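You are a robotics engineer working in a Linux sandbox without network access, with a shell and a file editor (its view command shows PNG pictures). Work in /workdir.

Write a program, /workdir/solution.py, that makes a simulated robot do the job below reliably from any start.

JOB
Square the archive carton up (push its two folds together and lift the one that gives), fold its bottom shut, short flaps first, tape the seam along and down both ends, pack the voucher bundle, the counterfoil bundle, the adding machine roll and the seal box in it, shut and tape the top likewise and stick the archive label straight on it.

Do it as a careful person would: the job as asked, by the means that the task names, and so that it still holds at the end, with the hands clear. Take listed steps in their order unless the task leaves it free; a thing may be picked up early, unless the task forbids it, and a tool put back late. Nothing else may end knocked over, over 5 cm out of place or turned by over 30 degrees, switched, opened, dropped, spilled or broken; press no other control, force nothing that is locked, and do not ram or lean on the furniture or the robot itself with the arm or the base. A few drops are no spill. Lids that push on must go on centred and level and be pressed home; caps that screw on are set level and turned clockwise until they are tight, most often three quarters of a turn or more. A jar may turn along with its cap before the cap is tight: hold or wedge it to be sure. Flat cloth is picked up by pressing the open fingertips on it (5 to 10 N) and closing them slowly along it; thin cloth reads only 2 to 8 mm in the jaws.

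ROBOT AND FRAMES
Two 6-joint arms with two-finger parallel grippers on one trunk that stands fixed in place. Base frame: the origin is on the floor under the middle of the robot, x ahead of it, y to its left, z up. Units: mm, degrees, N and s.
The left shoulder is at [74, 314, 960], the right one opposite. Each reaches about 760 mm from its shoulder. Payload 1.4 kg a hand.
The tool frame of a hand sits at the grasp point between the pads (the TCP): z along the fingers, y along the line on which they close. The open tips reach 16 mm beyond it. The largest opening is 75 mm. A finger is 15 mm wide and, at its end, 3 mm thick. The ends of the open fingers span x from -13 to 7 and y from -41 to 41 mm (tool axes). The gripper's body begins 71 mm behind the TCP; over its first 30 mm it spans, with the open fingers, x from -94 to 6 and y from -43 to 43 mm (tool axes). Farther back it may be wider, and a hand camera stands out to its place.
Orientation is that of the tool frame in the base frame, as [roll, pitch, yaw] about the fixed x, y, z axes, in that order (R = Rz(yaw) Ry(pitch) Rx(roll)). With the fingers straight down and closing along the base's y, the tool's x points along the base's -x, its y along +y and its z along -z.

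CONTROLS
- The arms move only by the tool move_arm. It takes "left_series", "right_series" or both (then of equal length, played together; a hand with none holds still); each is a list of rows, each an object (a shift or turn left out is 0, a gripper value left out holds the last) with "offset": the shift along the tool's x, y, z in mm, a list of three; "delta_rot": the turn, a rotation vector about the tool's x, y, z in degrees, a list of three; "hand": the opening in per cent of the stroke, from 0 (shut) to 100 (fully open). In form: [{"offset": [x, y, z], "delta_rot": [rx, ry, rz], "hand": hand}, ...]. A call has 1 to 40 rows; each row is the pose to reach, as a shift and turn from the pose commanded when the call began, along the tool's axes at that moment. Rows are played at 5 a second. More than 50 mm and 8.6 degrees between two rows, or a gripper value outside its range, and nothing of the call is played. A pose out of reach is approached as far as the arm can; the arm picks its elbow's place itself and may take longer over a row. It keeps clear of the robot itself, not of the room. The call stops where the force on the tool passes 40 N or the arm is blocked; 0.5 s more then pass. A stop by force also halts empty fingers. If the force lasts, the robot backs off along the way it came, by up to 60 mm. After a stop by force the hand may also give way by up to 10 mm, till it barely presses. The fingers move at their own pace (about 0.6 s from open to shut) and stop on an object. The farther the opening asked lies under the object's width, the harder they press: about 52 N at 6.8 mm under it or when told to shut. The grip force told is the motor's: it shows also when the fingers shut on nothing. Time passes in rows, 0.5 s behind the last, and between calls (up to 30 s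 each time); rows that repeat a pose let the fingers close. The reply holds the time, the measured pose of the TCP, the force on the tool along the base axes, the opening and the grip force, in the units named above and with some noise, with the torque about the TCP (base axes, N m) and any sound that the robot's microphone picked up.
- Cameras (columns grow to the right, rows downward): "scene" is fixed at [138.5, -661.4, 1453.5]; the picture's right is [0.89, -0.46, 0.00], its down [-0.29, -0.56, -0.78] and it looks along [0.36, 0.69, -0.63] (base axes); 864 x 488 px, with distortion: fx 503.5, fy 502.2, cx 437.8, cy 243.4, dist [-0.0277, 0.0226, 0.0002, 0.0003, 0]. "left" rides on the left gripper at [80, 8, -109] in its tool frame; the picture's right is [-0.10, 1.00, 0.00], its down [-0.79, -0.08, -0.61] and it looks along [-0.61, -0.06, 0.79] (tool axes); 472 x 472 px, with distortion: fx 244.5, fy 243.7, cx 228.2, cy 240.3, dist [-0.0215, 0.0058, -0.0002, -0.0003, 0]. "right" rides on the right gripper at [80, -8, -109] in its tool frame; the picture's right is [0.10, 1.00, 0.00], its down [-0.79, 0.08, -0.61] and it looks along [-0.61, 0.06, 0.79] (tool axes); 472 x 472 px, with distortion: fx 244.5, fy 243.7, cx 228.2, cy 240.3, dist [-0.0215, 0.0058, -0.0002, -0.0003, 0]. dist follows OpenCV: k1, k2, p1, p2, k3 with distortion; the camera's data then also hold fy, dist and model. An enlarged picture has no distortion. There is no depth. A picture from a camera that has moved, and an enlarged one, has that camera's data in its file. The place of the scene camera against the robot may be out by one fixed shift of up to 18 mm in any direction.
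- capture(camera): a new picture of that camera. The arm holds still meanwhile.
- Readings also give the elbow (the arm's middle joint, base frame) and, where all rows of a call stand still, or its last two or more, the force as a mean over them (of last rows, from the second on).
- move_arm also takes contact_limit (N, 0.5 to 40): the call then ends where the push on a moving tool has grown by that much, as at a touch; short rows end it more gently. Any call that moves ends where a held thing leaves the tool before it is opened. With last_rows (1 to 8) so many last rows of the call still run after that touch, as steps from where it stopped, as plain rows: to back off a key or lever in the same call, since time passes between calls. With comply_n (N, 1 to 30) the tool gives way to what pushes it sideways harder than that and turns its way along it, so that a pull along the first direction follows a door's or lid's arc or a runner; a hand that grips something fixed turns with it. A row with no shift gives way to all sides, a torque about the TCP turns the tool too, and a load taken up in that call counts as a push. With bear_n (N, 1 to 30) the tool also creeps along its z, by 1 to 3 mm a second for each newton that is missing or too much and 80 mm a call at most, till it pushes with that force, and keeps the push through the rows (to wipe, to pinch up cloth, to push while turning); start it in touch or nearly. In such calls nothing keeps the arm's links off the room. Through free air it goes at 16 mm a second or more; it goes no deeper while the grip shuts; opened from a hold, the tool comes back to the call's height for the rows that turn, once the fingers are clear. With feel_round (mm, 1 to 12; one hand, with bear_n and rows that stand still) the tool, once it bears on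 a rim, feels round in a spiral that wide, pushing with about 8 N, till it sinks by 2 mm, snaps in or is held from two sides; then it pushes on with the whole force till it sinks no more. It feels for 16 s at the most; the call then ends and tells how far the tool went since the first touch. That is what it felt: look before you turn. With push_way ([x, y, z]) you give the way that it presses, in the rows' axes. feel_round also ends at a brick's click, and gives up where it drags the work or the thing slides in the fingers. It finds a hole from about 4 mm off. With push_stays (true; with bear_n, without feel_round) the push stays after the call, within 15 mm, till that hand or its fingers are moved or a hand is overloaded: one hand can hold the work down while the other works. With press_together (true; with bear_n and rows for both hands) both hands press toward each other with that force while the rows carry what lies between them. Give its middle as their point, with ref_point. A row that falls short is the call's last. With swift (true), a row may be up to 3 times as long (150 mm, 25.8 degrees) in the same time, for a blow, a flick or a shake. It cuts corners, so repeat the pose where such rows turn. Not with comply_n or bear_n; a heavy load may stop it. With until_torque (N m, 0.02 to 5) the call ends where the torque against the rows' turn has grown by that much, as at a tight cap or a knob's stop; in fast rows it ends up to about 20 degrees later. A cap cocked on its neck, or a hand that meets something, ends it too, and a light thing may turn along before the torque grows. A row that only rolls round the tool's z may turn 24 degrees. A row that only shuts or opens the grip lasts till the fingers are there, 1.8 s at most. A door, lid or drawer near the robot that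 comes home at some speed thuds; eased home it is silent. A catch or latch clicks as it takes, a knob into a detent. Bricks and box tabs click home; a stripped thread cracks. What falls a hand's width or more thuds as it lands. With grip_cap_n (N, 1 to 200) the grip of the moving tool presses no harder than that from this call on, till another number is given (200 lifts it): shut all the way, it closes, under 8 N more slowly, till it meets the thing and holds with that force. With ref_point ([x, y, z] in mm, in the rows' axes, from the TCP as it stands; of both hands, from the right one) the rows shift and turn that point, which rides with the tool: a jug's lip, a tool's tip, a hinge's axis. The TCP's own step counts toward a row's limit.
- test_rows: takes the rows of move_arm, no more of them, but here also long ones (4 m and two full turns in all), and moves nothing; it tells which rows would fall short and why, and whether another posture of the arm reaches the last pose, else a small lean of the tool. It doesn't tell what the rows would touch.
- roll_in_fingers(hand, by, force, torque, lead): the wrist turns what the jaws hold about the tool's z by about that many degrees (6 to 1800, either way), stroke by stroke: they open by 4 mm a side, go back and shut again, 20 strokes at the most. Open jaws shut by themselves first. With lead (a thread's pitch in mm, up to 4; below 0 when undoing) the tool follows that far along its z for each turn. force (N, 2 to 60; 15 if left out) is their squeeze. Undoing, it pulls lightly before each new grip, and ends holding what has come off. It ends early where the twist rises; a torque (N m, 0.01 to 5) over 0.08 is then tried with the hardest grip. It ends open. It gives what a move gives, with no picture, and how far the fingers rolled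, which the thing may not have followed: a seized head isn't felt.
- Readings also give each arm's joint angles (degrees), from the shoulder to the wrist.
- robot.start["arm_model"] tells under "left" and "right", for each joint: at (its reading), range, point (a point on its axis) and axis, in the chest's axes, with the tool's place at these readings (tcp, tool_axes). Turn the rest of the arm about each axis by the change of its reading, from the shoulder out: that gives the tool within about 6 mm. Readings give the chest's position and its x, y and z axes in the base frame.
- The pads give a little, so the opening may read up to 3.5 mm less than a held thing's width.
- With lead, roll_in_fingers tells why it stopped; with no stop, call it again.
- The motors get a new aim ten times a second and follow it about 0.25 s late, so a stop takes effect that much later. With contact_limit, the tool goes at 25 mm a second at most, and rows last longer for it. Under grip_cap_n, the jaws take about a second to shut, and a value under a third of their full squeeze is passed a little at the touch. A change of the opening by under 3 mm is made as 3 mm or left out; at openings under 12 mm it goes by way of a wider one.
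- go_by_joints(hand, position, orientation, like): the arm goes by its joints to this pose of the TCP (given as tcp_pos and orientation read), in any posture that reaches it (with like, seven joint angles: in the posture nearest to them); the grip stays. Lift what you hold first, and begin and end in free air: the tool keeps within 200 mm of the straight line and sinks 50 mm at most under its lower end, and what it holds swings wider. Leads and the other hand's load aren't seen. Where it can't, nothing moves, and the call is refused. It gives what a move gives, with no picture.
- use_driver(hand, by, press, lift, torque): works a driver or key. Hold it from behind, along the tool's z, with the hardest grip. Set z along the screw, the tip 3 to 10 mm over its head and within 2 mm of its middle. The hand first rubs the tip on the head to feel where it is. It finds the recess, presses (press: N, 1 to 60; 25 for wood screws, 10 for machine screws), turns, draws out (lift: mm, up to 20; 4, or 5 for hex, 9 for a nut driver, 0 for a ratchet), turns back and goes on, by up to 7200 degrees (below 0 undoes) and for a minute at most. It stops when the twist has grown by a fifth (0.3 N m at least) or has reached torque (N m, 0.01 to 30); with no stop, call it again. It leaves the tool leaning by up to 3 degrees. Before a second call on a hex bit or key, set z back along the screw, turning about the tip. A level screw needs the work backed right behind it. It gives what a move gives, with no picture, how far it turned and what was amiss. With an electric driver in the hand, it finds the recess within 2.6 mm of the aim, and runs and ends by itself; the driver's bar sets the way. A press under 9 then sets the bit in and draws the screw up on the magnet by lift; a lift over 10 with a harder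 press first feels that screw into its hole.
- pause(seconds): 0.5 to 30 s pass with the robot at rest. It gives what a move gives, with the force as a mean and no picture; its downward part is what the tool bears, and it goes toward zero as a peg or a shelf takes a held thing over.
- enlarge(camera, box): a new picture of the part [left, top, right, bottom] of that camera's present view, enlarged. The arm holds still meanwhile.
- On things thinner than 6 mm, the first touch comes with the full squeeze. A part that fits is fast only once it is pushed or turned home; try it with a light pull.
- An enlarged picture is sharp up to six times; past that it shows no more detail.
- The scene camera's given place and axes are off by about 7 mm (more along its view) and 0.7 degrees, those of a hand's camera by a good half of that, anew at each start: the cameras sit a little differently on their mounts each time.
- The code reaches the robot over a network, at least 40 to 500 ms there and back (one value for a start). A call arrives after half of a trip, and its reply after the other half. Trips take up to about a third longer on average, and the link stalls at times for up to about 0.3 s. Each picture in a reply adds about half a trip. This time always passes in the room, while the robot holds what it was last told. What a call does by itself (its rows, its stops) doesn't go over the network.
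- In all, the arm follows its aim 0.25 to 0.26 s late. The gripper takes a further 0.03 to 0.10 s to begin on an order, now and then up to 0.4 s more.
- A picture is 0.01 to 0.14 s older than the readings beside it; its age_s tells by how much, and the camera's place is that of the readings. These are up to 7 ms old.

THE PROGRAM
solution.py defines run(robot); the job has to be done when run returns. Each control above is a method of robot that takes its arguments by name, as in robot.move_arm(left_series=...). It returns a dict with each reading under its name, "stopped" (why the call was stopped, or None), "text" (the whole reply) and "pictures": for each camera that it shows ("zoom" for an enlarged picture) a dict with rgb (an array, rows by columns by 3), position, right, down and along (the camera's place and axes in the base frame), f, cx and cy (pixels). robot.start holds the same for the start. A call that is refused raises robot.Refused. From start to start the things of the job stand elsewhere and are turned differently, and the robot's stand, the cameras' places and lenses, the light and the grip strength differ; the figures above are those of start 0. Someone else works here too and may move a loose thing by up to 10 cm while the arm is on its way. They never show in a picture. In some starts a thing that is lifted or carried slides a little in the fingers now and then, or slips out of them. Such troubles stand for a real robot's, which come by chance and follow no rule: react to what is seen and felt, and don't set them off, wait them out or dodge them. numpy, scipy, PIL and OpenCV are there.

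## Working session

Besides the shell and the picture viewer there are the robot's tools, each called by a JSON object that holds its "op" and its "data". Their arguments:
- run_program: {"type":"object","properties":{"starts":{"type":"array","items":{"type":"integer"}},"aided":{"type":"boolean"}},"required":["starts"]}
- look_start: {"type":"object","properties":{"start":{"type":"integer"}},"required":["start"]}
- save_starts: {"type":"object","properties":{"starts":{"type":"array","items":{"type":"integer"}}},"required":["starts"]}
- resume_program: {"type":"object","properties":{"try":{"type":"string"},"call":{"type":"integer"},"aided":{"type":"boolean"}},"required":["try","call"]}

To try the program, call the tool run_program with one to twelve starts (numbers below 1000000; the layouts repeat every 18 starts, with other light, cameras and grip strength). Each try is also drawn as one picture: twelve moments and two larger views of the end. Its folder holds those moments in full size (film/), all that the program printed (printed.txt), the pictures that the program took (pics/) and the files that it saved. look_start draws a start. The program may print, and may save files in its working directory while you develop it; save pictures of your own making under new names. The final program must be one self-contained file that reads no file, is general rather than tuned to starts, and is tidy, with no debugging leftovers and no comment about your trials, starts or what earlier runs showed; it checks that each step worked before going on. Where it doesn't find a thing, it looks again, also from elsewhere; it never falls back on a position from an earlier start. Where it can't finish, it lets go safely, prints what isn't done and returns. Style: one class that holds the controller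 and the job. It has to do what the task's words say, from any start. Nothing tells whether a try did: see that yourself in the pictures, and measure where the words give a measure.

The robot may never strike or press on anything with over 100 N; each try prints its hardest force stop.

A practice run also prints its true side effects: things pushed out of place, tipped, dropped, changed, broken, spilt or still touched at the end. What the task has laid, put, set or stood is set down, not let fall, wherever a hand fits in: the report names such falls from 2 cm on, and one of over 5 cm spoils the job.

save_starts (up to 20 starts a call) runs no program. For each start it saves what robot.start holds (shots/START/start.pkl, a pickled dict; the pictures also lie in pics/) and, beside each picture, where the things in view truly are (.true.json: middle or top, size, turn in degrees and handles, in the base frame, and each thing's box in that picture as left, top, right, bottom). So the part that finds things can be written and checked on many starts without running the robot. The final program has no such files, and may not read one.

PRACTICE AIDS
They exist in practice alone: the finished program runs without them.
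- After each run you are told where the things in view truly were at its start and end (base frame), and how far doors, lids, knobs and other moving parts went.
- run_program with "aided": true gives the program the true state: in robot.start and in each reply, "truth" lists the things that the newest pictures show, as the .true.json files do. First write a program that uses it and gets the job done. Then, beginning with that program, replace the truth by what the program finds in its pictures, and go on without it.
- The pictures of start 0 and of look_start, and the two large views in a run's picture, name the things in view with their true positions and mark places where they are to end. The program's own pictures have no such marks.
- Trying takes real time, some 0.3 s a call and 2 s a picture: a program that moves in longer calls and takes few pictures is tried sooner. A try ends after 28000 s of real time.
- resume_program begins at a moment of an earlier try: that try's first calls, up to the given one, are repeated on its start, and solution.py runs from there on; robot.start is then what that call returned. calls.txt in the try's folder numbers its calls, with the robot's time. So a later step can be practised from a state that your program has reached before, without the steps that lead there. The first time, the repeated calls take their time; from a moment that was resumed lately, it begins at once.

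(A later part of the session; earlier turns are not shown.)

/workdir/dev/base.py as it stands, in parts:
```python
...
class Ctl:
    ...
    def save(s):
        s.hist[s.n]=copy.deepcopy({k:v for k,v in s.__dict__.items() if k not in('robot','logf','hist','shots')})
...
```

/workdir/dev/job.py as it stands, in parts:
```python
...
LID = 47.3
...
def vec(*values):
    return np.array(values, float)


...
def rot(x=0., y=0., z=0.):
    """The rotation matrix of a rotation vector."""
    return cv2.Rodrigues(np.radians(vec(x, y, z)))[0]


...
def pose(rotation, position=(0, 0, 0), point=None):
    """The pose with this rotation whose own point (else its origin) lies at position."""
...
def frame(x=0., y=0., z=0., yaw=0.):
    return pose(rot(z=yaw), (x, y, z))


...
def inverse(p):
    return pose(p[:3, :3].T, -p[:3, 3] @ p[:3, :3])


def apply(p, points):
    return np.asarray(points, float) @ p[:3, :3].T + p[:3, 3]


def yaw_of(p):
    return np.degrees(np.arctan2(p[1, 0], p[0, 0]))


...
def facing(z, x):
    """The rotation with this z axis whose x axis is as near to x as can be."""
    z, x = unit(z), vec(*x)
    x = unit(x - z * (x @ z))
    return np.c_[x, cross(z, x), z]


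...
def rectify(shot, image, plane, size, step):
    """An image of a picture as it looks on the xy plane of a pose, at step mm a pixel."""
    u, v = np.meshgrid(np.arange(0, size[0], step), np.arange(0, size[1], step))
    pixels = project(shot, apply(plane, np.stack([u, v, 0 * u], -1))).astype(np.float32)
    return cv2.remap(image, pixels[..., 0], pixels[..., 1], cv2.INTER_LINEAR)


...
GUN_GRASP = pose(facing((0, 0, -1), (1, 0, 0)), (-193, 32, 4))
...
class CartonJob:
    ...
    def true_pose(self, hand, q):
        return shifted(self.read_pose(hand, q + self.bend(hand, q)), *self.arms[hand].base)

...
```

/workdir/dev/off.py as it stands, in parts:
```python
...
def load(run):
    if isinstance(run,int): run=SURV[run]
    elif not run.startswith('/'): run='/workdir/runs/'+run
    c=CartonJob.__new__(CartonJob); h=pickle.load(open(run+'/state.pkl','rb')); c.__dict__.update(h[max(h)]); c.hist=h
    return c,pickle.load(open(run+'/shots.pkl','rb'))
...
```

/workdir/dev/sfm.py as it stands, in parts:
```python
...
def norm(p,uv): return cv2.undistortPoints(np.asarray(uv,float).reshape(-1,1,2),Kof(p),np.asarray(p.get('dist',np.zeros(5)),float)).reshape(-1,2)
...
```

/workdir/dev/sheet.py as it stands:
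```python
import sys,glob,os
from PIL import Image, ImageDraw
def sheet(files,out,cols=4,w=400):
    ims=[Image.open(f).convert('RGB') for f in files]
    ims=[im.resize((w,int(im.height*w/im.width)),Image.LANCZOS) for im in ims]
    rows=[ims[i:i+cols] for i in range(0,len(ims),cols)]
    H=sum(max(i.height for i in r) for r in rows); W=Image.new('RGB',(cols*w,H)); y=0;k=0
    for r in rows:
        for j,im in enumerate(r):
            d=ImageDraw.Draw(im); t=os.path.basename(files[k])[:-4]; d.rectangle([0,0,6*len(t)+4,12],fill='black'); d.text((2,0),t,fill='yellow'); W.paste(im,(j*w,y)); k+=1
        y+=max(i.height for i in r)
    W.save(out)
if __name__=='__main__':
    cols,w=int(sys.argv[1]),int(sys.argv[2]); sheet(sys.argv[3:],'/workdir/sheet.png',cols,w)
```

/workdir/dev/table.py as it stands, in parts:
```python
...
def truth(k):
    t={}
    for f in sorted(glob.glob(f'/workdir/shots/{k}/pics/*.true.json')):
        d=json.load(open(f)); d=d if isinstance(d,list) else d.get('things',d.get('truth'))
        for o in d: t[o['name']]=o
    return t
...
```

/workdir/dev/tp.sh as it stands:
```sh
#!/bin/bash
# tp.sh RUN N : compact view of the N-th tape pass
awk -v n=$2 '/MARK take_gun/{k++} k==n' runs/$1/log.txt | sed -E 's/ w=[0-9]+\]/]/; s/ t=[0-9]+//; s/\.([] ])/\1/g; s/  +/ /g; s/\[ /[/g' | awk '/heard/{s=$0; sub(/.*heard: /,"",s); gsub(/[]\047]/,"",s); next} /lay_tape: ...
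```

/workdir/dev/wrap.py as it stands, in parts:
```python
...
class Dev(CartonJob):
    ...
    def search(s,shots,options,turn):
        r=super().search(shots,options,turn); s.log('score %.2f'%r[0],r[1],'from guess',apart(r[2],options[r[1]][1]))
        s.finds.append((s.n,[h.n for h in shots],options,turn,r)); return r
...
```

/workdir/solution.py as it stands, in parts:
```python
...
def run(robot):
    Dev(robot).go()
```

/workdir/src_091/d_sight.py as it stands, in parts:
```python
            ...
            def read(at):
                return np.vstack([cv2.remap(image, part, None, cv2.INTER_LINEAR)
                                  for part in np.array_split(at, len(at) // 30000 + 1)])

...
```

```bash
cd /workdir; for r in 097_start170 096_start141; do grep TAPE runs/$r/log.txt | cut -c1-100; done; paste -d'|' <(dev/tp.sh 097_start170 2 | cut -c1-78 | awk '{printf "%-78s\n",$0}') <(dev/tp.sh 096_start141 1 | cut -c1-78)
```

```text
[198 t=389 w=802] TAPE [82.5 80.  74.5 68.8 59.7 79.9  nan 96.9]
[208 t=409 w=824] TAPE [129.3  75.3  66.5  73.6  81.1  76.   98.8  48.8]
[428 t=823 w=1357] TAPE [97.3 79.2 76.3 74.2  8.  65.2  nan  7.3]
[492 t=937 w=1530] TAPE [ 98.1  79.9  74.3  71.5  64.1  71.    nan 100.4]
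[502 t=957 w=1551] TAPE [71.3 78.  63.6 71.9 78.1 74.2 67.5 86.9]
[198 t=447 w=894] TAPE [88.4 86.1 79.2 74.3  6.9 20.9  nan 98.1]
[262 t=578 w=1113] TAPE [ 88.9  86.6  78.2  73.5  65.6  76.6   nan 104.5]
[272 t=603 w=1143] TAPE [115.   98.1  85.7  68.4  79.4  81.1  79.3  88.1]
[502 t=1117 w=1906] TAPE [ 93.6  92.3  78.   73.4  66.   71.1   nan 103.7]
[512 t=1141 w=1944] TAPE [ 97.9 101.5  85.5  76.4  82.2  84.2  83.8  92. ]
[372] SLIDE roller [2.4 -1.1 13.7] turn -4.0 score 0.37                       |[142] SLIDE roller [2.9 0.7 10.3] turn -3.0 score 0.38
[376] 1444 l p[382 -8 891] lag[3 -4 -1] F[-1 0 2] o60 d16                     |[146] 1438 l p[394 8 962] lag[2 -2 1] F[1 -0 2] o60 d14 
[377] 1445 l p[380 -7 862] lag[5 -5 -2] F[-0 1 16] o59 d84                    |[147] 1439 l p[392 9 934] lag[4 -3 -1] F[-2 2 17] o60 d81 
[378] SLIDE roller [-3.4 -0 -13.5] turn 4.0 score 0.37                        |[148] SLIDE roller [-0.1 -0.8 -3.4] turn 1.0 score 0.39
[379] 1449 r lag[-1 1 1] F[4 -0 -5] d37 R [-0 -141 -47]                       |[149] 1443 r lag[-2 2 5] F[3 -1 -4] d40 R [-1 -140 -50] 
[380] 1450 r lag[1 -1 2] F[2 1 -4] d38 R [-1 -130 -47]                        |[150] 1444 r lag[-1 -0 1] F[3 0 -4] d40 R [-0 -133 -47] 
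[381] 1451 r lag[-1 1 -4] F[4 -2 -4] d28 R [0 -126 -42]                       |[151] 1445 r lag[-1 2 -1] F[-2 -1 -5] d34 R [0 -125 -46] 
[382] 1452 r lag[-0 -1 -4] F[5 -4 -3] d37 R [2 -123 -41] rip                  |[152] 1446 r lag[1 0 1] F[5 -2 -5] d41 R [-0 -121 -45] rip
[383] 1454 r lag[0 -1 5] F[5 -3 -5] d37 R [2 -123 -38] rip                    |[153] 1448 r lag[-0 0 4] F[4 -3 -6] d45 R [-0 -121 -36] rip
[384] 1454 r lag[-0 -1 1] F[5 -2 -6] d37 R [2 -123 -20]                       |[154] 1448 r lag[0 -0 -2] F[3 -3 -6] d44 R [0 -120 -17] 
[385] 1454 r lag[-1 -1 -0] F[7 -3 -5] d37 R [2 -123 -6] rip                   |[155] 1448 r lag[0 -1 2] F[3 -3 -6] d45 R [0 -119 -8] rip
[386] 1455 r lag[-3 2 -2] F[-0 0 -6] d34 R [-1 -128 -3]                       |[156] 1449 r lag[-1 1 -1] F[0 -0 -4] d40 R [0 -125 -4] 
[387] 1456 r lag[-1 1 6] F[0 -0 -5] d38 R [-2 -123 13]                        |[157] 1450 r lag[-1 2 7] F[0 0 -6] d42 R [-3 -122 12] 
[388] 1457 r lag[2 2 1] F[3 0 -4] d39 R [-3 -103 19]                          |[158] 1451 r lag[-1 -1 0] F[1 -0 -4] d42 R [0 -104 19] 
[389] 1458 r lag[3 1 1] F[-0 -0 -3] d29 R [-3 -102 12]                        |[159] 1452 r lag[-0 -0 0] F[2 1 -2] d29 R [-0 -102 13] 
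[390] 1459 r lag[1 1 1] F[0 -2 2] d12 R [-1 -104 12]                          |[160] 1453 r lag[1 1 2] F[4 1 2] d17 R [0 -100 11] rip
[391] 1461 r lag[-3 -3 -0] F[2 -1 2] d19 R [5 -77 12] rip                     |[161] 1455 r lag[3 -2 2] F[2 0 3] d21 R [-2 -63 11] rip
[392] 1461 r lag[-1 -1 0] F[2 -1 3] d19 R [1 -43 12] rip                      |[162] 1455 r lag[0 -1 1] F[3 -1 3] d22 R [-1 -39 11] rip
[393] 1461 r lag[2 1 -1] F[3 -0 3] d20 R [-2 -11 13] rip                      |[163] 1455 r lag[-1 1 0] F[2 -1 3] d23 R [-1 -11 12] rip
[394] 1463 l p[444 29 878] lag[1 0 1] F[-3 1 0] o0 d1                         |[164] 1457 l p[451 52 954] lag[0 0 -1] F[-1 0 -1] o0 d1 rip
[395] 1464 l p[445 28 859] lag[0 1 -4] F[-0 0 3] o0 d14                       |[165] 1458 l p[450 51 932] lag[1 1 -3] F[-2 0 2] o0 d13 
[396] 1465 l p[446 31 854] lag[-0 -2 1] F[1 1 16] o0 d74                      |[166] 1459 l p[450 51 928] lag[1 1 1] F[2 0 16] o0 d74 rip
[397] 1467 r lag[-6 2 -1] F[1 -2 2] d18 R [3 6 13] rip                        |[167] 1461 r lag[-6 5 -0] F[2 -0 3] d22 R [-0 6 12] 
[398] 1467 r lag[2 0 -2] F[0 -0 2] d21 R [-1 49 14] rip                       |[168] 1461 r lag[-1 -0 0] F[2 0 4] d24 R [-1 49 12] rip
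[399] 1467 r lag[0 1 -3] F[1 -0 2] d25 R [1 76 15]                            |[169] 1461 r lag[0 2 -1] F[0 -2 4] d29 R [-1 77 13] 
[400] 1467 r lag[1 -0 -3] F[1 -1 1] d24 R [2 89 15] snap, rip                 |[170] 1461 r lag[1 -1 -1] F[0 0 4] d29 R [0 91 13] 
[401] 1467 r lag[0 -2 -3] F[0 -1 3] d19 R [3 96 15]                           |[171] 1461 r lag[-0 1 -2] F[1 -0 3] d25 R [1 97 14] 
[402] 1467 r lag[-1 -0 -3] F[-0 -1 3] d19 R [3 99 16]                         |[172] 1461 r lag[-1 1 -0] F[0 -1 3] d24 R [-1 100 13] 
[403] 1467 r lag[1 -0 -3] F[2 -0 0] d19 R [1 105 16]                          |[173] 1461 r lag[-1 0 -0] F[0 -1 2] d23 R [-1 105 13] 
[404] 1468 r lag[1 -2 -3] F[-0 -1 -2] d22 R [1 107 17]                        |[174] 1462 r lag[2 -2 -2] F[1 -1 -5] d31 R [3 109 16] 
[405] 1470 r lag[1 -5 -17] F[0 2 -2] d10 R [9 123 10]                         |[175] 1464 r lag[1 -2 -20] F[1 -1 -1] d16 R [10 120 16] 
[406] 1470 r lag[3 -3 -3] F[1 -2 -3] d23 R [1 130 -4]                         |[176] 1464 r lag[4 -4 -8] F[-0 0 -3] d27 R [8 133 2] 
[407] 1470 r lag[3 -1 2] F[1 -1 -4] d28 R [-2 134 -8]                         |[177] 1464 r lag[3 -2 -1] F[1 2 -4] d34 R [3 138 -6] 
[408] 1472 r lag[4 -3 1] F[-2 2 -4] d29 R [-1 125 -8]                         |[178] 1466 r lag[6 -4 -3] F[-3 4 -4] d38 R [5 131 -5] 
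[409] 1474 r lag[0 -1 -2] F[-6 3 -2] d37 R [1 122 -8]                         |[179] 1468 r lag[-4 2 -2] F[-2 3 -3] d41 R [0 118 -7] snap, rip
[410] 1474 r lag[-2 1 -4] F[-4 3 -4] d32 R [1 123 -21]                        |[180] 1468 r lag[-4 3 -1] F[-5 2 -3] d39 R [-3 118 -20] rip
[411] 1474 r lag[0 0 2] F[-4 2 -2] d34 R [-1 123 -37]                         |[181] 1468 r lag[-4 3 0] F[-4 1 -3] d37 R [-4 119 -34] 
[412] 1474 r lag[1 0 -2] F[-5 3 -4] d33 R [-1 124 -44]                        |[182] 1468 r lag[-4 3 0] F[-4 1 -4] d36 R [-3 119 -45] 
[413] 1475 r lag[2 -2 3] F[-2 2 -6] d34 R [1 126 -49] snap                    |[183] 1469 r lag[0 1 5] F[-3 2 -6] d42 R [-3 121 -49] snap
[414] 1476 r lag[2 -1 -2] F[-1 0 -3] d34 R [0 130 -45]                        |[184] 1470 r lag[-0 0 1] F[0 2 -5] d43 R [-1 125 -47] 
[415] 1477 r lag[-1 2 7] F[-0 0 -6] d38 R [-6 149 -37]                        |[185] 1471 r lag[-0 0 7] F[0 -0 -7] d44 R [-5 152 -37] 
[416] 1478 r lag[0 -1 4] F[-0 1 -5] d44 R [0 161 67]                          |[186] 1472 r lag[1 -1 1] F[1 -0 -6] d46 R [0 163 69] 
[417] 1479 l p[445 70 924] lag[-0 -1 0] F[-2 -0 -0] o0 d1                     |[187] 1473 l p[449 91 996] lag[2 1 2] F[-0 -1 -2] o0 d3 
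[428] FOUND carton 0 [443.3 -46.4 797.3] 53.4 err [2.9 0.9] -1.6 age 0        |[198] FOUND carton 0 [459.5 -15.1 871.3] 62.0 err [-6.2 2.8] -0.0 age 0
[428] TAPE [97.3 79.2 76.3 74.2 8 65.2 nan 7.3]                               |[198] TAPE [88.4 86.1 79.2 74.3 6.9 20.9 nan 98.1]
```

```bash
cd /workdir; cat > dev/top.py <<'E'
"""top.py RUN:CALL ... : the carton's lid rectified from the views of that find"""
import sys,pickle; sys.path.insert(0,'/workdir/dev')
from job import *
from PIL import Image
rows=[]
for a in sys.argv[1:]:
    r,n=a.split(':'); n=int(n)
    shots=pickle.load(open(f'/workdir/runs/{r}/shots.pkl','rb')); f=[x for x in pickle.load(open(f'/workdir/runs/{r}/finds.pkl','rb')) if x[0]==n][-1]
    p=f[4][2]; ims=[]
    for s in shots:
        if s.n in f[1]:
            ims.append(rectify(s,s.rgb,p@frame(z=LID)@pose(facing((0,0,-1),(0,1,0)),(-100,-150,0)),(300,200),.6))
    while len(ims)<3: ims.append(ims[0]*0)
    rows.append(np.hstack(ims[:3]))
Image.fromarray(np.vstack(rows)).save('/workdir/sheet.png')
E
python dev/top.py 097_start175:192 097_start174:186 097_start170:428 096_start141:198
```

```text
(no output)
```

View /workdir/sheet.png

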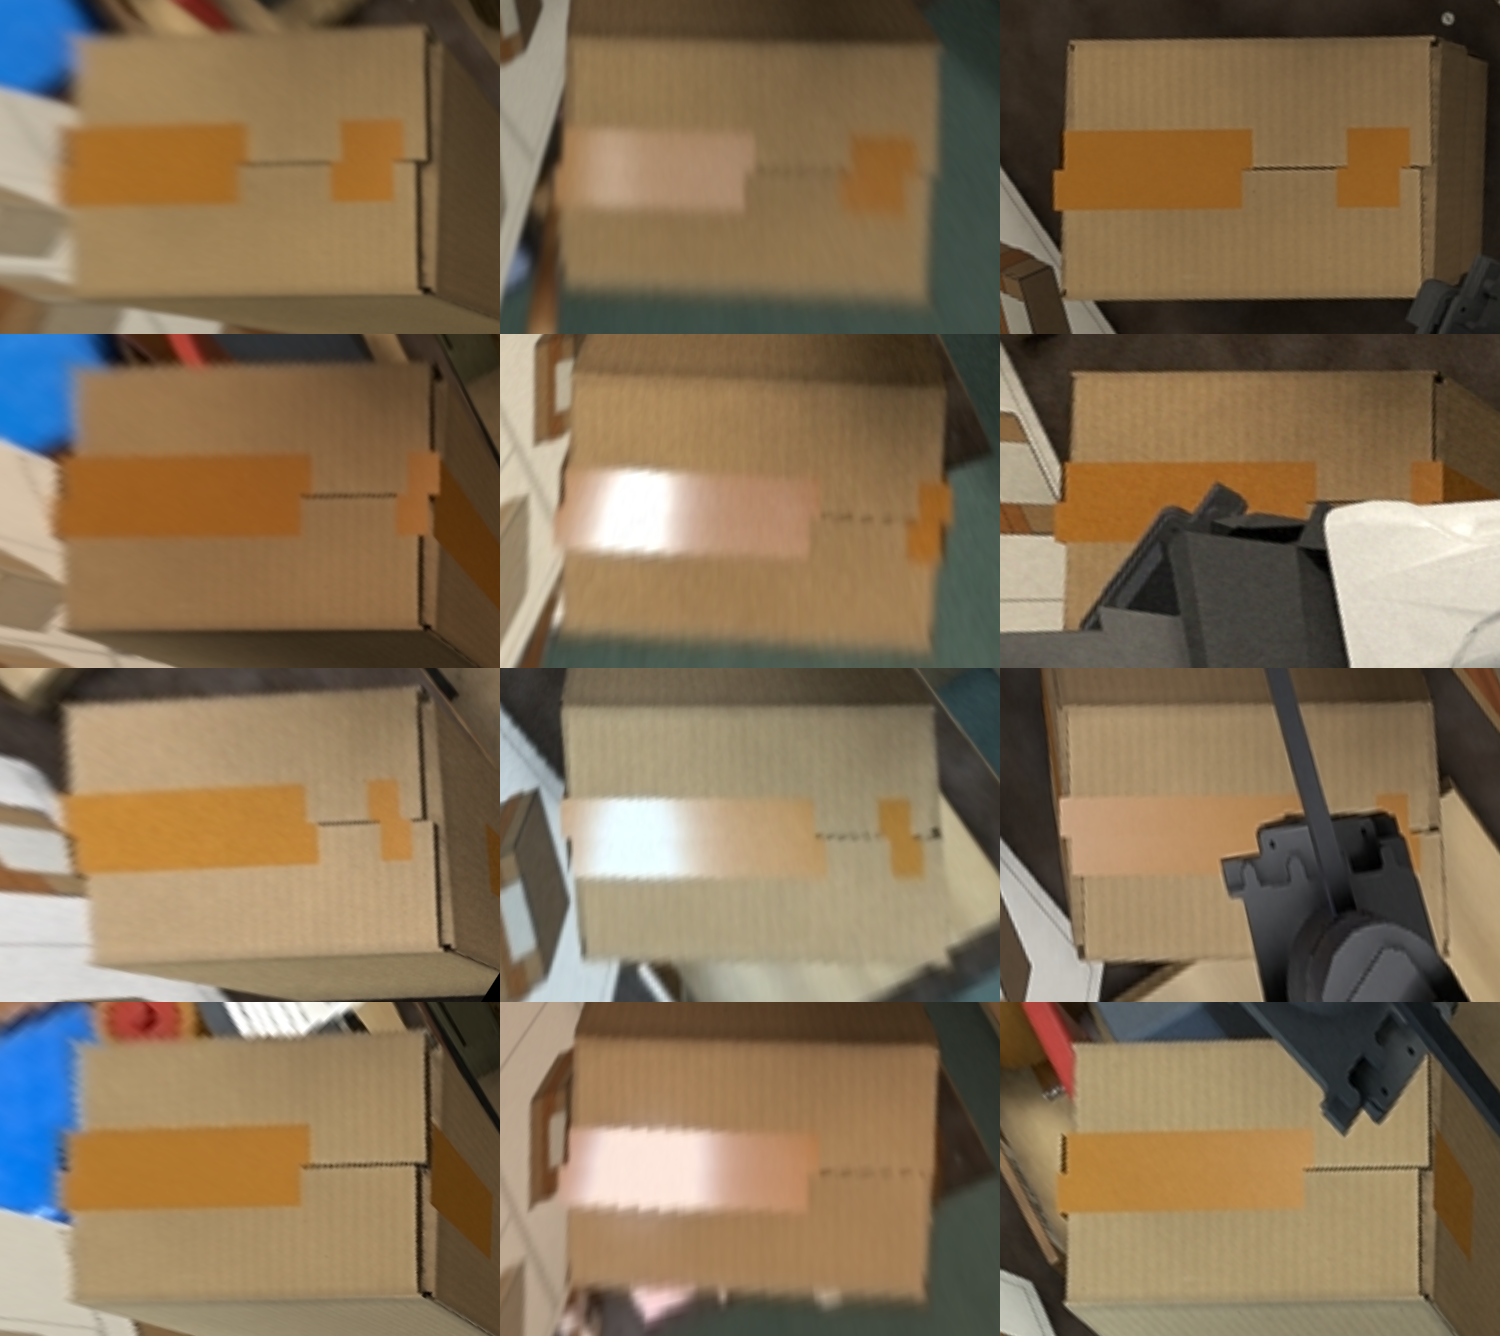

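```bash
cd /workdir; P=runs/098_start177/pics; ls $P | grep png | tail -42 | tr '\n' ' '; python - <<'E'
import os,subprocess
P='runs/098_start177/pics/'
fs=sorted(f for f in os.listdir(P) if f.endswith('png'))
ls=[f for f in fs if 'left' in f][-4:]
sel=[]
for k in (0,1,2):
    for f in ls: sel.append(P+fs[fs.index(f)+k])
subprocess.run(['python','dev/sheet.py','4','400']+sel)
E
```

```text
100_right.png 101_zoom.png 112_left.png 113_right.png 114_zoom.png 128_left.png 129_right.png 130_zoom.png 144_left.png 145_right.png 146_zoom.png 155_left.png 156_right.png 157_zoom.png 160_right.png 161_zoom.png 168_right.png 175_right.png 228_left.png 229_right.png 230_zoom.png 232_right.png 233_zoom.png 240_right.png 247_right.png 298_left.png 299_right.png 300_zoom.png 303_right.png 304_zoom.png 311_right.png 317_right.png 368_left.png 369_right.png 370_zoom.png 372_right.png 373_zoom.png 381_right.png 387_right.png 437_left.png 438_right.png 439_zoom.png 
```

View /workdir/sheet.png

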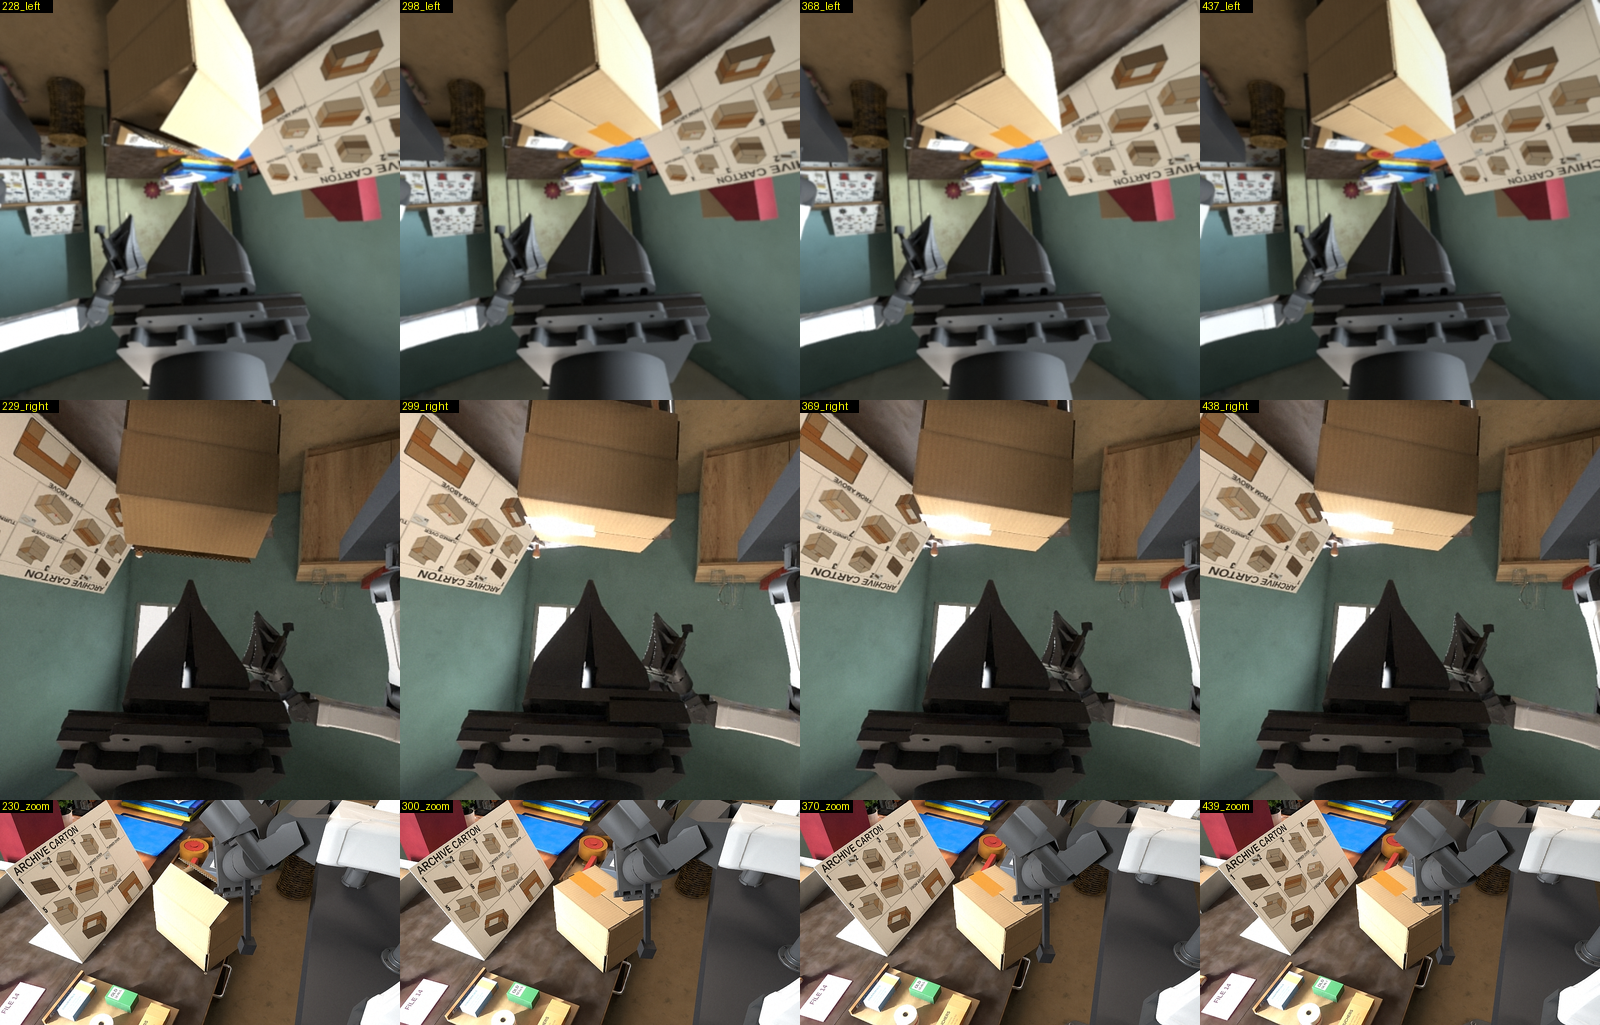

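```bash
cd /workdir
cat > dev/lat.py <<'E'
import sys,pickle,glob,re; sys.path.insert(0,'/workdir/dev')
from wrap import *
out=[]
for d in sorted(sum((glob.glob(f'/workdir/runs/{r}_start*') for r in sys.argv[1:]),[])):
    log=open(d+'/log.txt').read(); st=pickle.load(open(d+'/state.pkl','rb')); shots={s.n:s for s in pickle.load(open(d+'/shots.pkl','rb'))}
    for part in log.split('MARK take_gun')[1:]:
        sl=re.findall(r'\[(\d+) t=[^\]]*\] SLIDE roller \[([^\]]*)\] turn (\S+) score (\S+)',part)
        if len(sl)<2: continue
        n0,n1=int(sl[0][0]),int(sl[1][0]); k=max(x for x in st if x<n0); j=Dev.__new__(Dev); j.__dict__.update(st[k])
        s=shots[n1]; g=s.truth['red tape gun']; c=s.truth['archive carton']
        if g['n']!=n1 or 'handles' not in g: print(d[-12:],'no truth'); continue
        W={k:vec(*s.truth[k]['centre']) for k in('back wall',) if k in s.truth}
        yaw=c['yaw']; cc=vec(*c['centre']); est=j.places['carton']
        cc=min((cc+rot(z=yaw+k*90)@vec(76,0,0) for k in (1,3)),key=lambda v:np.linalg.norm((v-est[:3,3])[:2]))
        yw=yaw_of(est)-((yaw_of(est)-yaw+45)%90-45); true=frame(*cc[:2],est[2,3],yw)
        a,b=(apply(inverse(true),v) for v in (g['centre'],g['handles'][0]))
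        tool=inverse(est)@j.true_pose('right',s.q['right']); gun=tool@inverse(GUN_GRASP)
        ma,mb=apply(gun,[(-141,51,0),(-235,34,0)])
        slope=((a-b)[0]-(ma-mb)[0])/94; err=(a-ma)[0]+141*slope
        t=re.search(r'TAPE \[([^\]]*)\]',part); m=np.array([float(x) for x in t.group(1).split()]) if t else []
        corr=-float(sl[1][1].split()[2])
        print(d[-12:],'top' if est[2,3]<830 else 'bot','turns %3s %3s'%(sl[0][2],sl[1][2]),'true tilt %5.1f handle %5.1f'%(np.degrees(slope),(b-mb)[0]),'roller err raw %5.1f corr %5.1f left %5.1f'%(err,corr,err-corr),'yawerr %.1f'%(yaw_of(est)-yw),'GAP' if (m<15).any() else '')
        out.append((err,corr))
o=np.array(out); print(o[:,0].mean(),o[:,0].std(),(o[:,0]-o[:,1]).mean(),(o[:,0]-o[:,1]).std(),(o[:,0]+o[:,1]).std())
E
python dev/lat.py 096 097 099
```

```text
096_start110 bot turns -2.0 0.0 true tilt   0.2 handle  -0.9 roller err raw   0.0 corr  -0.0 left   0.0 yawerr -1.3 
096_start110 top turns -3.0 1.0 true tilt   0.5 handle   0.2 roller err raw   2.2 corr   3.4 left  -1.2 yawerr 0.0 
096_start112 bot turns 1.0 1.0 true tilt  -0.2 handle   3.7 roller err raw   2.8 corr   3.4 left  -0.6 yawerr -1.2 
096_start112 top turns -2.0 2.0 true tilt  -0.5 handle   4.6 roller err raw   2.5 corr   6.7 left  -4.2 yawerr 0.1 
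096_start123 bot turns 0.0 0.0 true tilt   0.7 handle  -1.5 roller err raw   1.5 corr   0.0 left   1.5 yawerr -0.1 
096_start123 top turns -2.0 0.0 true tilt   0.9 handle   1.1 roller err raw   4.6 corr   0.1 left   4.5 yawerr 1.3 
096_start132 bot turns -3.0 1.0 true tilt   0.0 handle  -7.5 roller err raw  -7.3 corr   3.3 left -10.6 yawerr -2.4 
096_start141 bot turns -3.0 1.0 true tilt   1.2 handle  -1.4 roller err raw   3.7 corr   3.4 left   0.3 yawerr 0.0 GAP
096_start141 bot turns 3.0 -2.0 true tilt   1.0 handle  -0.9 roller err raw   3.3 corr  -6.7 left  10.0 yawerr -0.0 
096_start141 top turns 3.0 -2.0 true tilt   1.1 handle  -1.1 roller err raw   3.4 corr  -6.7 left  10.1 yawerr 0.5 
096_start142 bot turns -1.0 -2.0 true tilt   1.1 handle  -7.0 roller err raw  -2.4 corr  -6.7 left   4.3 yawerr -1.8 
096_start142 top turns 0.0 -1.0 true tilt   1.5 handle  -3.2 roller err raw   3.1 corr  -3.4 left   6.5 yawerr -1.2 
096_start146 bot turns -4.0 -0.0 true tilt   0.4 handle  -2.9 roller err raw  -1.2 corr   0.1 left  -1.3 yawerr -1.1 
096_start146 top turns -3.0 -0.0 true tilt   0.8 handle   1.4 roller err raw   4.7 corr   0.1 left   4.6 yawerr 1.4 
096_start148 bot turns -1.0 -1.0 true tilt   0.4 handle  -1.5 roller err raw   0.1 corr  -3.5 left   3.6 yawerr -1.1 
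096_start148 top turns 1.0 -0.0 true tilt   0.6 handle   4.6 roller err raw   7.0 corr   0.0 left   7.0 yawerr 0.3 
097_start132 bot turns 2.0 0.0 true tilt   0.9 handle  -4.9 roller err raw  -1.2 corr   0.0 left  -1.2 yawerr -2.7 
097_start132 top turns 1.0 5.0 true tilt   4.8 handle  -0.5 roller err raw  19.1 corr  17.0 left   2.1 yawerr -0.7 
097_start162 bot turns 2.0 -0.0 true tilt   0.8 handle   3.5 roller err raw   6.6 corr   0.0 left   6.6 yawerr 0.2 
097_start162 top turns 1.0 -2.0 true tilt   1.2 handle  -2.8 roller err raw   2.1 corr  -6.7 left   8.8 yawerr 0.1 
097_start163 bot turns -1.0 1.0 true tilt   0.9 handle   0.9 roller err raw   4.5 corr   3.4 left   1.1 yawerr -0.2 
097_start163 top turns -1.0 2.0 true tilt   1.4 handle   1.1 roller err raw   6.9 corr   6.8 left   0.1 yawerr 0.3 
097_start165 bot turns -4.0 0.0 true tilt   0.8 handle  -4.8 roller err raw  -1.5 corr  -0.0 left  -1.5 yawerr -0.8 
097_start165 top turns -4.0 3.0 true tilt   0.2 handle  -1.3 roller err raw  -0.7 corr  10.1 left -10.8 yawerr 0.3 
097_start167 bot turns -1.0 2.0 true tilt   0.9 handle   0.3 roller err raw   4.0 corr   6.7 left  -2.7 yawerr -0.6 
097_start167 top turns -1.0 3.0 true tilt   0.3 handle   0.4 roller err raw   1.5 corr  10.1 left  -8.6 yawerr -0.2 
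097_start169 bot turns -1.0 -1.0 true tilt   1.3 handle -10.3 roller err raw  -5.0 corr  -3.3 left  -1.7 yawerr -1.2 
097_start169 top turns 4.0 -1.0 true tilt   1.2 handle  -0.4 roller err raw   4.7 corr  -3.4 left   8.1 yawerr 0.5 
097_start170 bot turns 1.0 -2.0 true tilt   0.9 handle  -6.4 roller err raw  -2.7 corr  -6.8 left   4.1 yawerr -1.7 
097_start170 top turns -4.0 4.0 true tilt   0.8 handle  -1.8 roller err raw   1.5 corr  13.5 left -12.0 yawerr 0.8 GAP
097_start170 top turns 2.0 1.0 true tilt   1.3 handle  -5.8 roller err raw  -0.4 corr   3.4 left  -3.8 yawerr -1.6 
097_start171 bot turns 2.0 -1.0 true tilt   0.1 handle   2.4 roller err raw   2.9 corr  -3.3 left   6.2 yawerr -1.0 
097_start171 top turns 1.0 -1.0 true tilt   0.4 handle  -0.9 roller err raw   0.7 corr  -3.4 left   4.1 yawerr -0.7 
097_start172 bot turns 2.0 1.0 true tilt   0.8 handle  -3.9 roller err raw  -0.6 corr   3.4 left  -4.0 yawerr -2.0 
097_start172 top turns 2.0 2.0 true tilt   0.9 handle   0.1 roller err raw   3.6 corr   6.7 left  -3.1 yawerr -0.5 
097_start173 bot turns 0.0 -1.0 true tilt   0.5 handle  -7.9 roller err raw  -5.8 corr  -3.4 left  -2.4 yawerr -1.5 
097_start173 top turns 2.0 0.0 true tilt   1.5 handle  -3.8 roller err raw   2.6 corr  -0.0 left   2.6 yawerr -0.4 
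097_start174 bot turns -5.0 4.0 true tilt   0.6 handle   3.9 roller err raw   6.6 corr  13.5 left  -6.9 yawerr 1.7 GAP
097_start174 bot turns -3.0 2.0 true tilt   0.6 handle   1.8 roller err raw   4.1 corr   6.7 left  -2.6 yawerr 0.7 
097_start174 top turns -3.0 1.0 true tilt   0.7 handle   0.6 roller err raw   3.5 corr   3.4 left   0.1 yawerr 1.1 
097_start175 bot turns -2.0 2.0 true tilt   0.8 handle  -1.1 roller err raw   2.0 corr   6.7 left  -4.7 yawerr 0.4 GAP
097_start175 bot turns -1.0 4.0 true tilt   3.7 handle  -3.0 roller err raw  12.0 corr  13.4 left  -1.4 yawerr 0.1 
097_start175 top turns -5.0 3.0 true tilt   1.0 handle  -4.3 roller err raw  -0.2 corr  10.1 left -10.3 yawerr 0.3 
099_start177 bot turns -1.0 2.0 true tilt   0.6 handle  -2.7 roller err raw  -0.3 corr   6.7 left  -7.0 yawerr -2.0 
099_start177 top turns -1.0 1.0 true tilt   1.2 handle  -0.7 roller err raw   4.4 corr   3.4 left   1.0 yawerr 0.8 
099_start179 bot turns 0.0 -1.0 true tilt   1.0 handle  -9.2 roller err raw  -5.3 corr  -3.4 left  -1.9 yawerr -2.2 
099_start179 top turns -2.0 3.0 true tilt   0.8 handle  -3.3 roller err raw   0.0 corr  10.1 left -10.1 yawerr -0.7 
099_start180 bot turns -2.0 1.0 true tilt   0.6 handle  -1.1 roller err raw   1.3 corr   3.4 left  -2.1 yawerr -1.2 
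099_start180 top turns -2.0 1.0 true tilt   1.0 handle   1.0 roller err raw   5.1 corr   3.4 left   1.7 yawerr 0.0 
099_start185 bot turns -3.0 -0.0 true tilt   0.7 handle   0.6 roller err raw   3.3 corr   0.1 left   3.2 yawerr -0.1 
099_start185 top turns -4.0 2.0 true tilt   0.2 handle  -1.4 roller err raw  -0.5 corr   6.9 left  -7.4 yawerr 0.1 
099_start188 bot turns 0.0 2.0 true tilt   0.6 handle  -0.0 roller err raw   2.5 corr   6.7 left  -4.2 yawerr -1.2 
099_start188 top turns -3.0 1.0 true tilt   0.9 handle  -6.4 roller err raw  -2.5 corr   3.3 left  -5.8 yawerr -0.9 
099_start189 bot turns -2.0 -1.0 true tilt   1.3 handle  -3.7 roller err raw   1.8 corr  -3.3 left   5.1 yawerr -0.8 
099_start190 bot turns 0.0 -0.0 true tilt   0.8 handle  -7.8 roller err raw  -4.4 corr   0.0 left  -4.4 yawerr -2.0 
099_start190 top turns 1.0 -0.0 true tilt   1.0 handle  -2.0 roller err raw   2.0 corr  -0.0 left   2.0 yawerr -0.2 
099_start191 bot turns -3.0 1.0 true tilt   0.9 handle  -6.9 roller err raw  -3.3 corr   3.4 left  -6.7 yawerr -1.5 
099_start191 top turns -3.0 1.0 true tilt   0.9 handle  -7.8 roller err raw  -4.3 corr   3.4 left  -7.7 yawerr -1.2 
099_start192 bot turns 1.0 -1.0 true tilt   0.5 handle  -7.4 roller err raw  -5.5 corr  -3.4 left  -2.1 yawerr -2.0 
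099_start192 top turns -2.0 -1.0 true tilt   0.4 handle  -5.5 roller err raw  -3.9 corr  -3.3 left  -0.6 yawerr -0.7 
099_start193 bot turns 0.0 -1.0 true tilt   1.1 handle  -5.5 roller err raw  -1.1 corr  -3.4 left   2.3 yawerr -0.8 
099_start193 top turns -2.0 2.0 true tilt   0.6 handle  -2.5 roller err raw  -0.1 corr   6.7 left  -6.8 yawerr 0.8 
099_start194 bot turns 0.0 -1.0 true tilt   1.0 handle  -3.4 roller err raw   0.9 corr  -3.4 left   4.3 yawerr -0.3 
099_start194 top turns 0.0 -1.0 true tilt   0.6 handle  -1.0 roller err raw   1.3 corr  -3.3 left   4.6 yawerr 0.8 
099_start195 bot turns 0.0 2.0 true tilt   1.0 handle  -0.4 roller err raw   3.8 corr   6.7 left  -2.9 yawerr -1.2 
099_start195 top turns -1.0 2.0 true tilt   0.6 handle   7.0 roller err raw   9.7 corr   6.7 left   3.0 yawerr 1.3 
1.5700074672742292 4.282024050878004 -0.6345379872712251 5.3243240915310555 8.318050329710262
```

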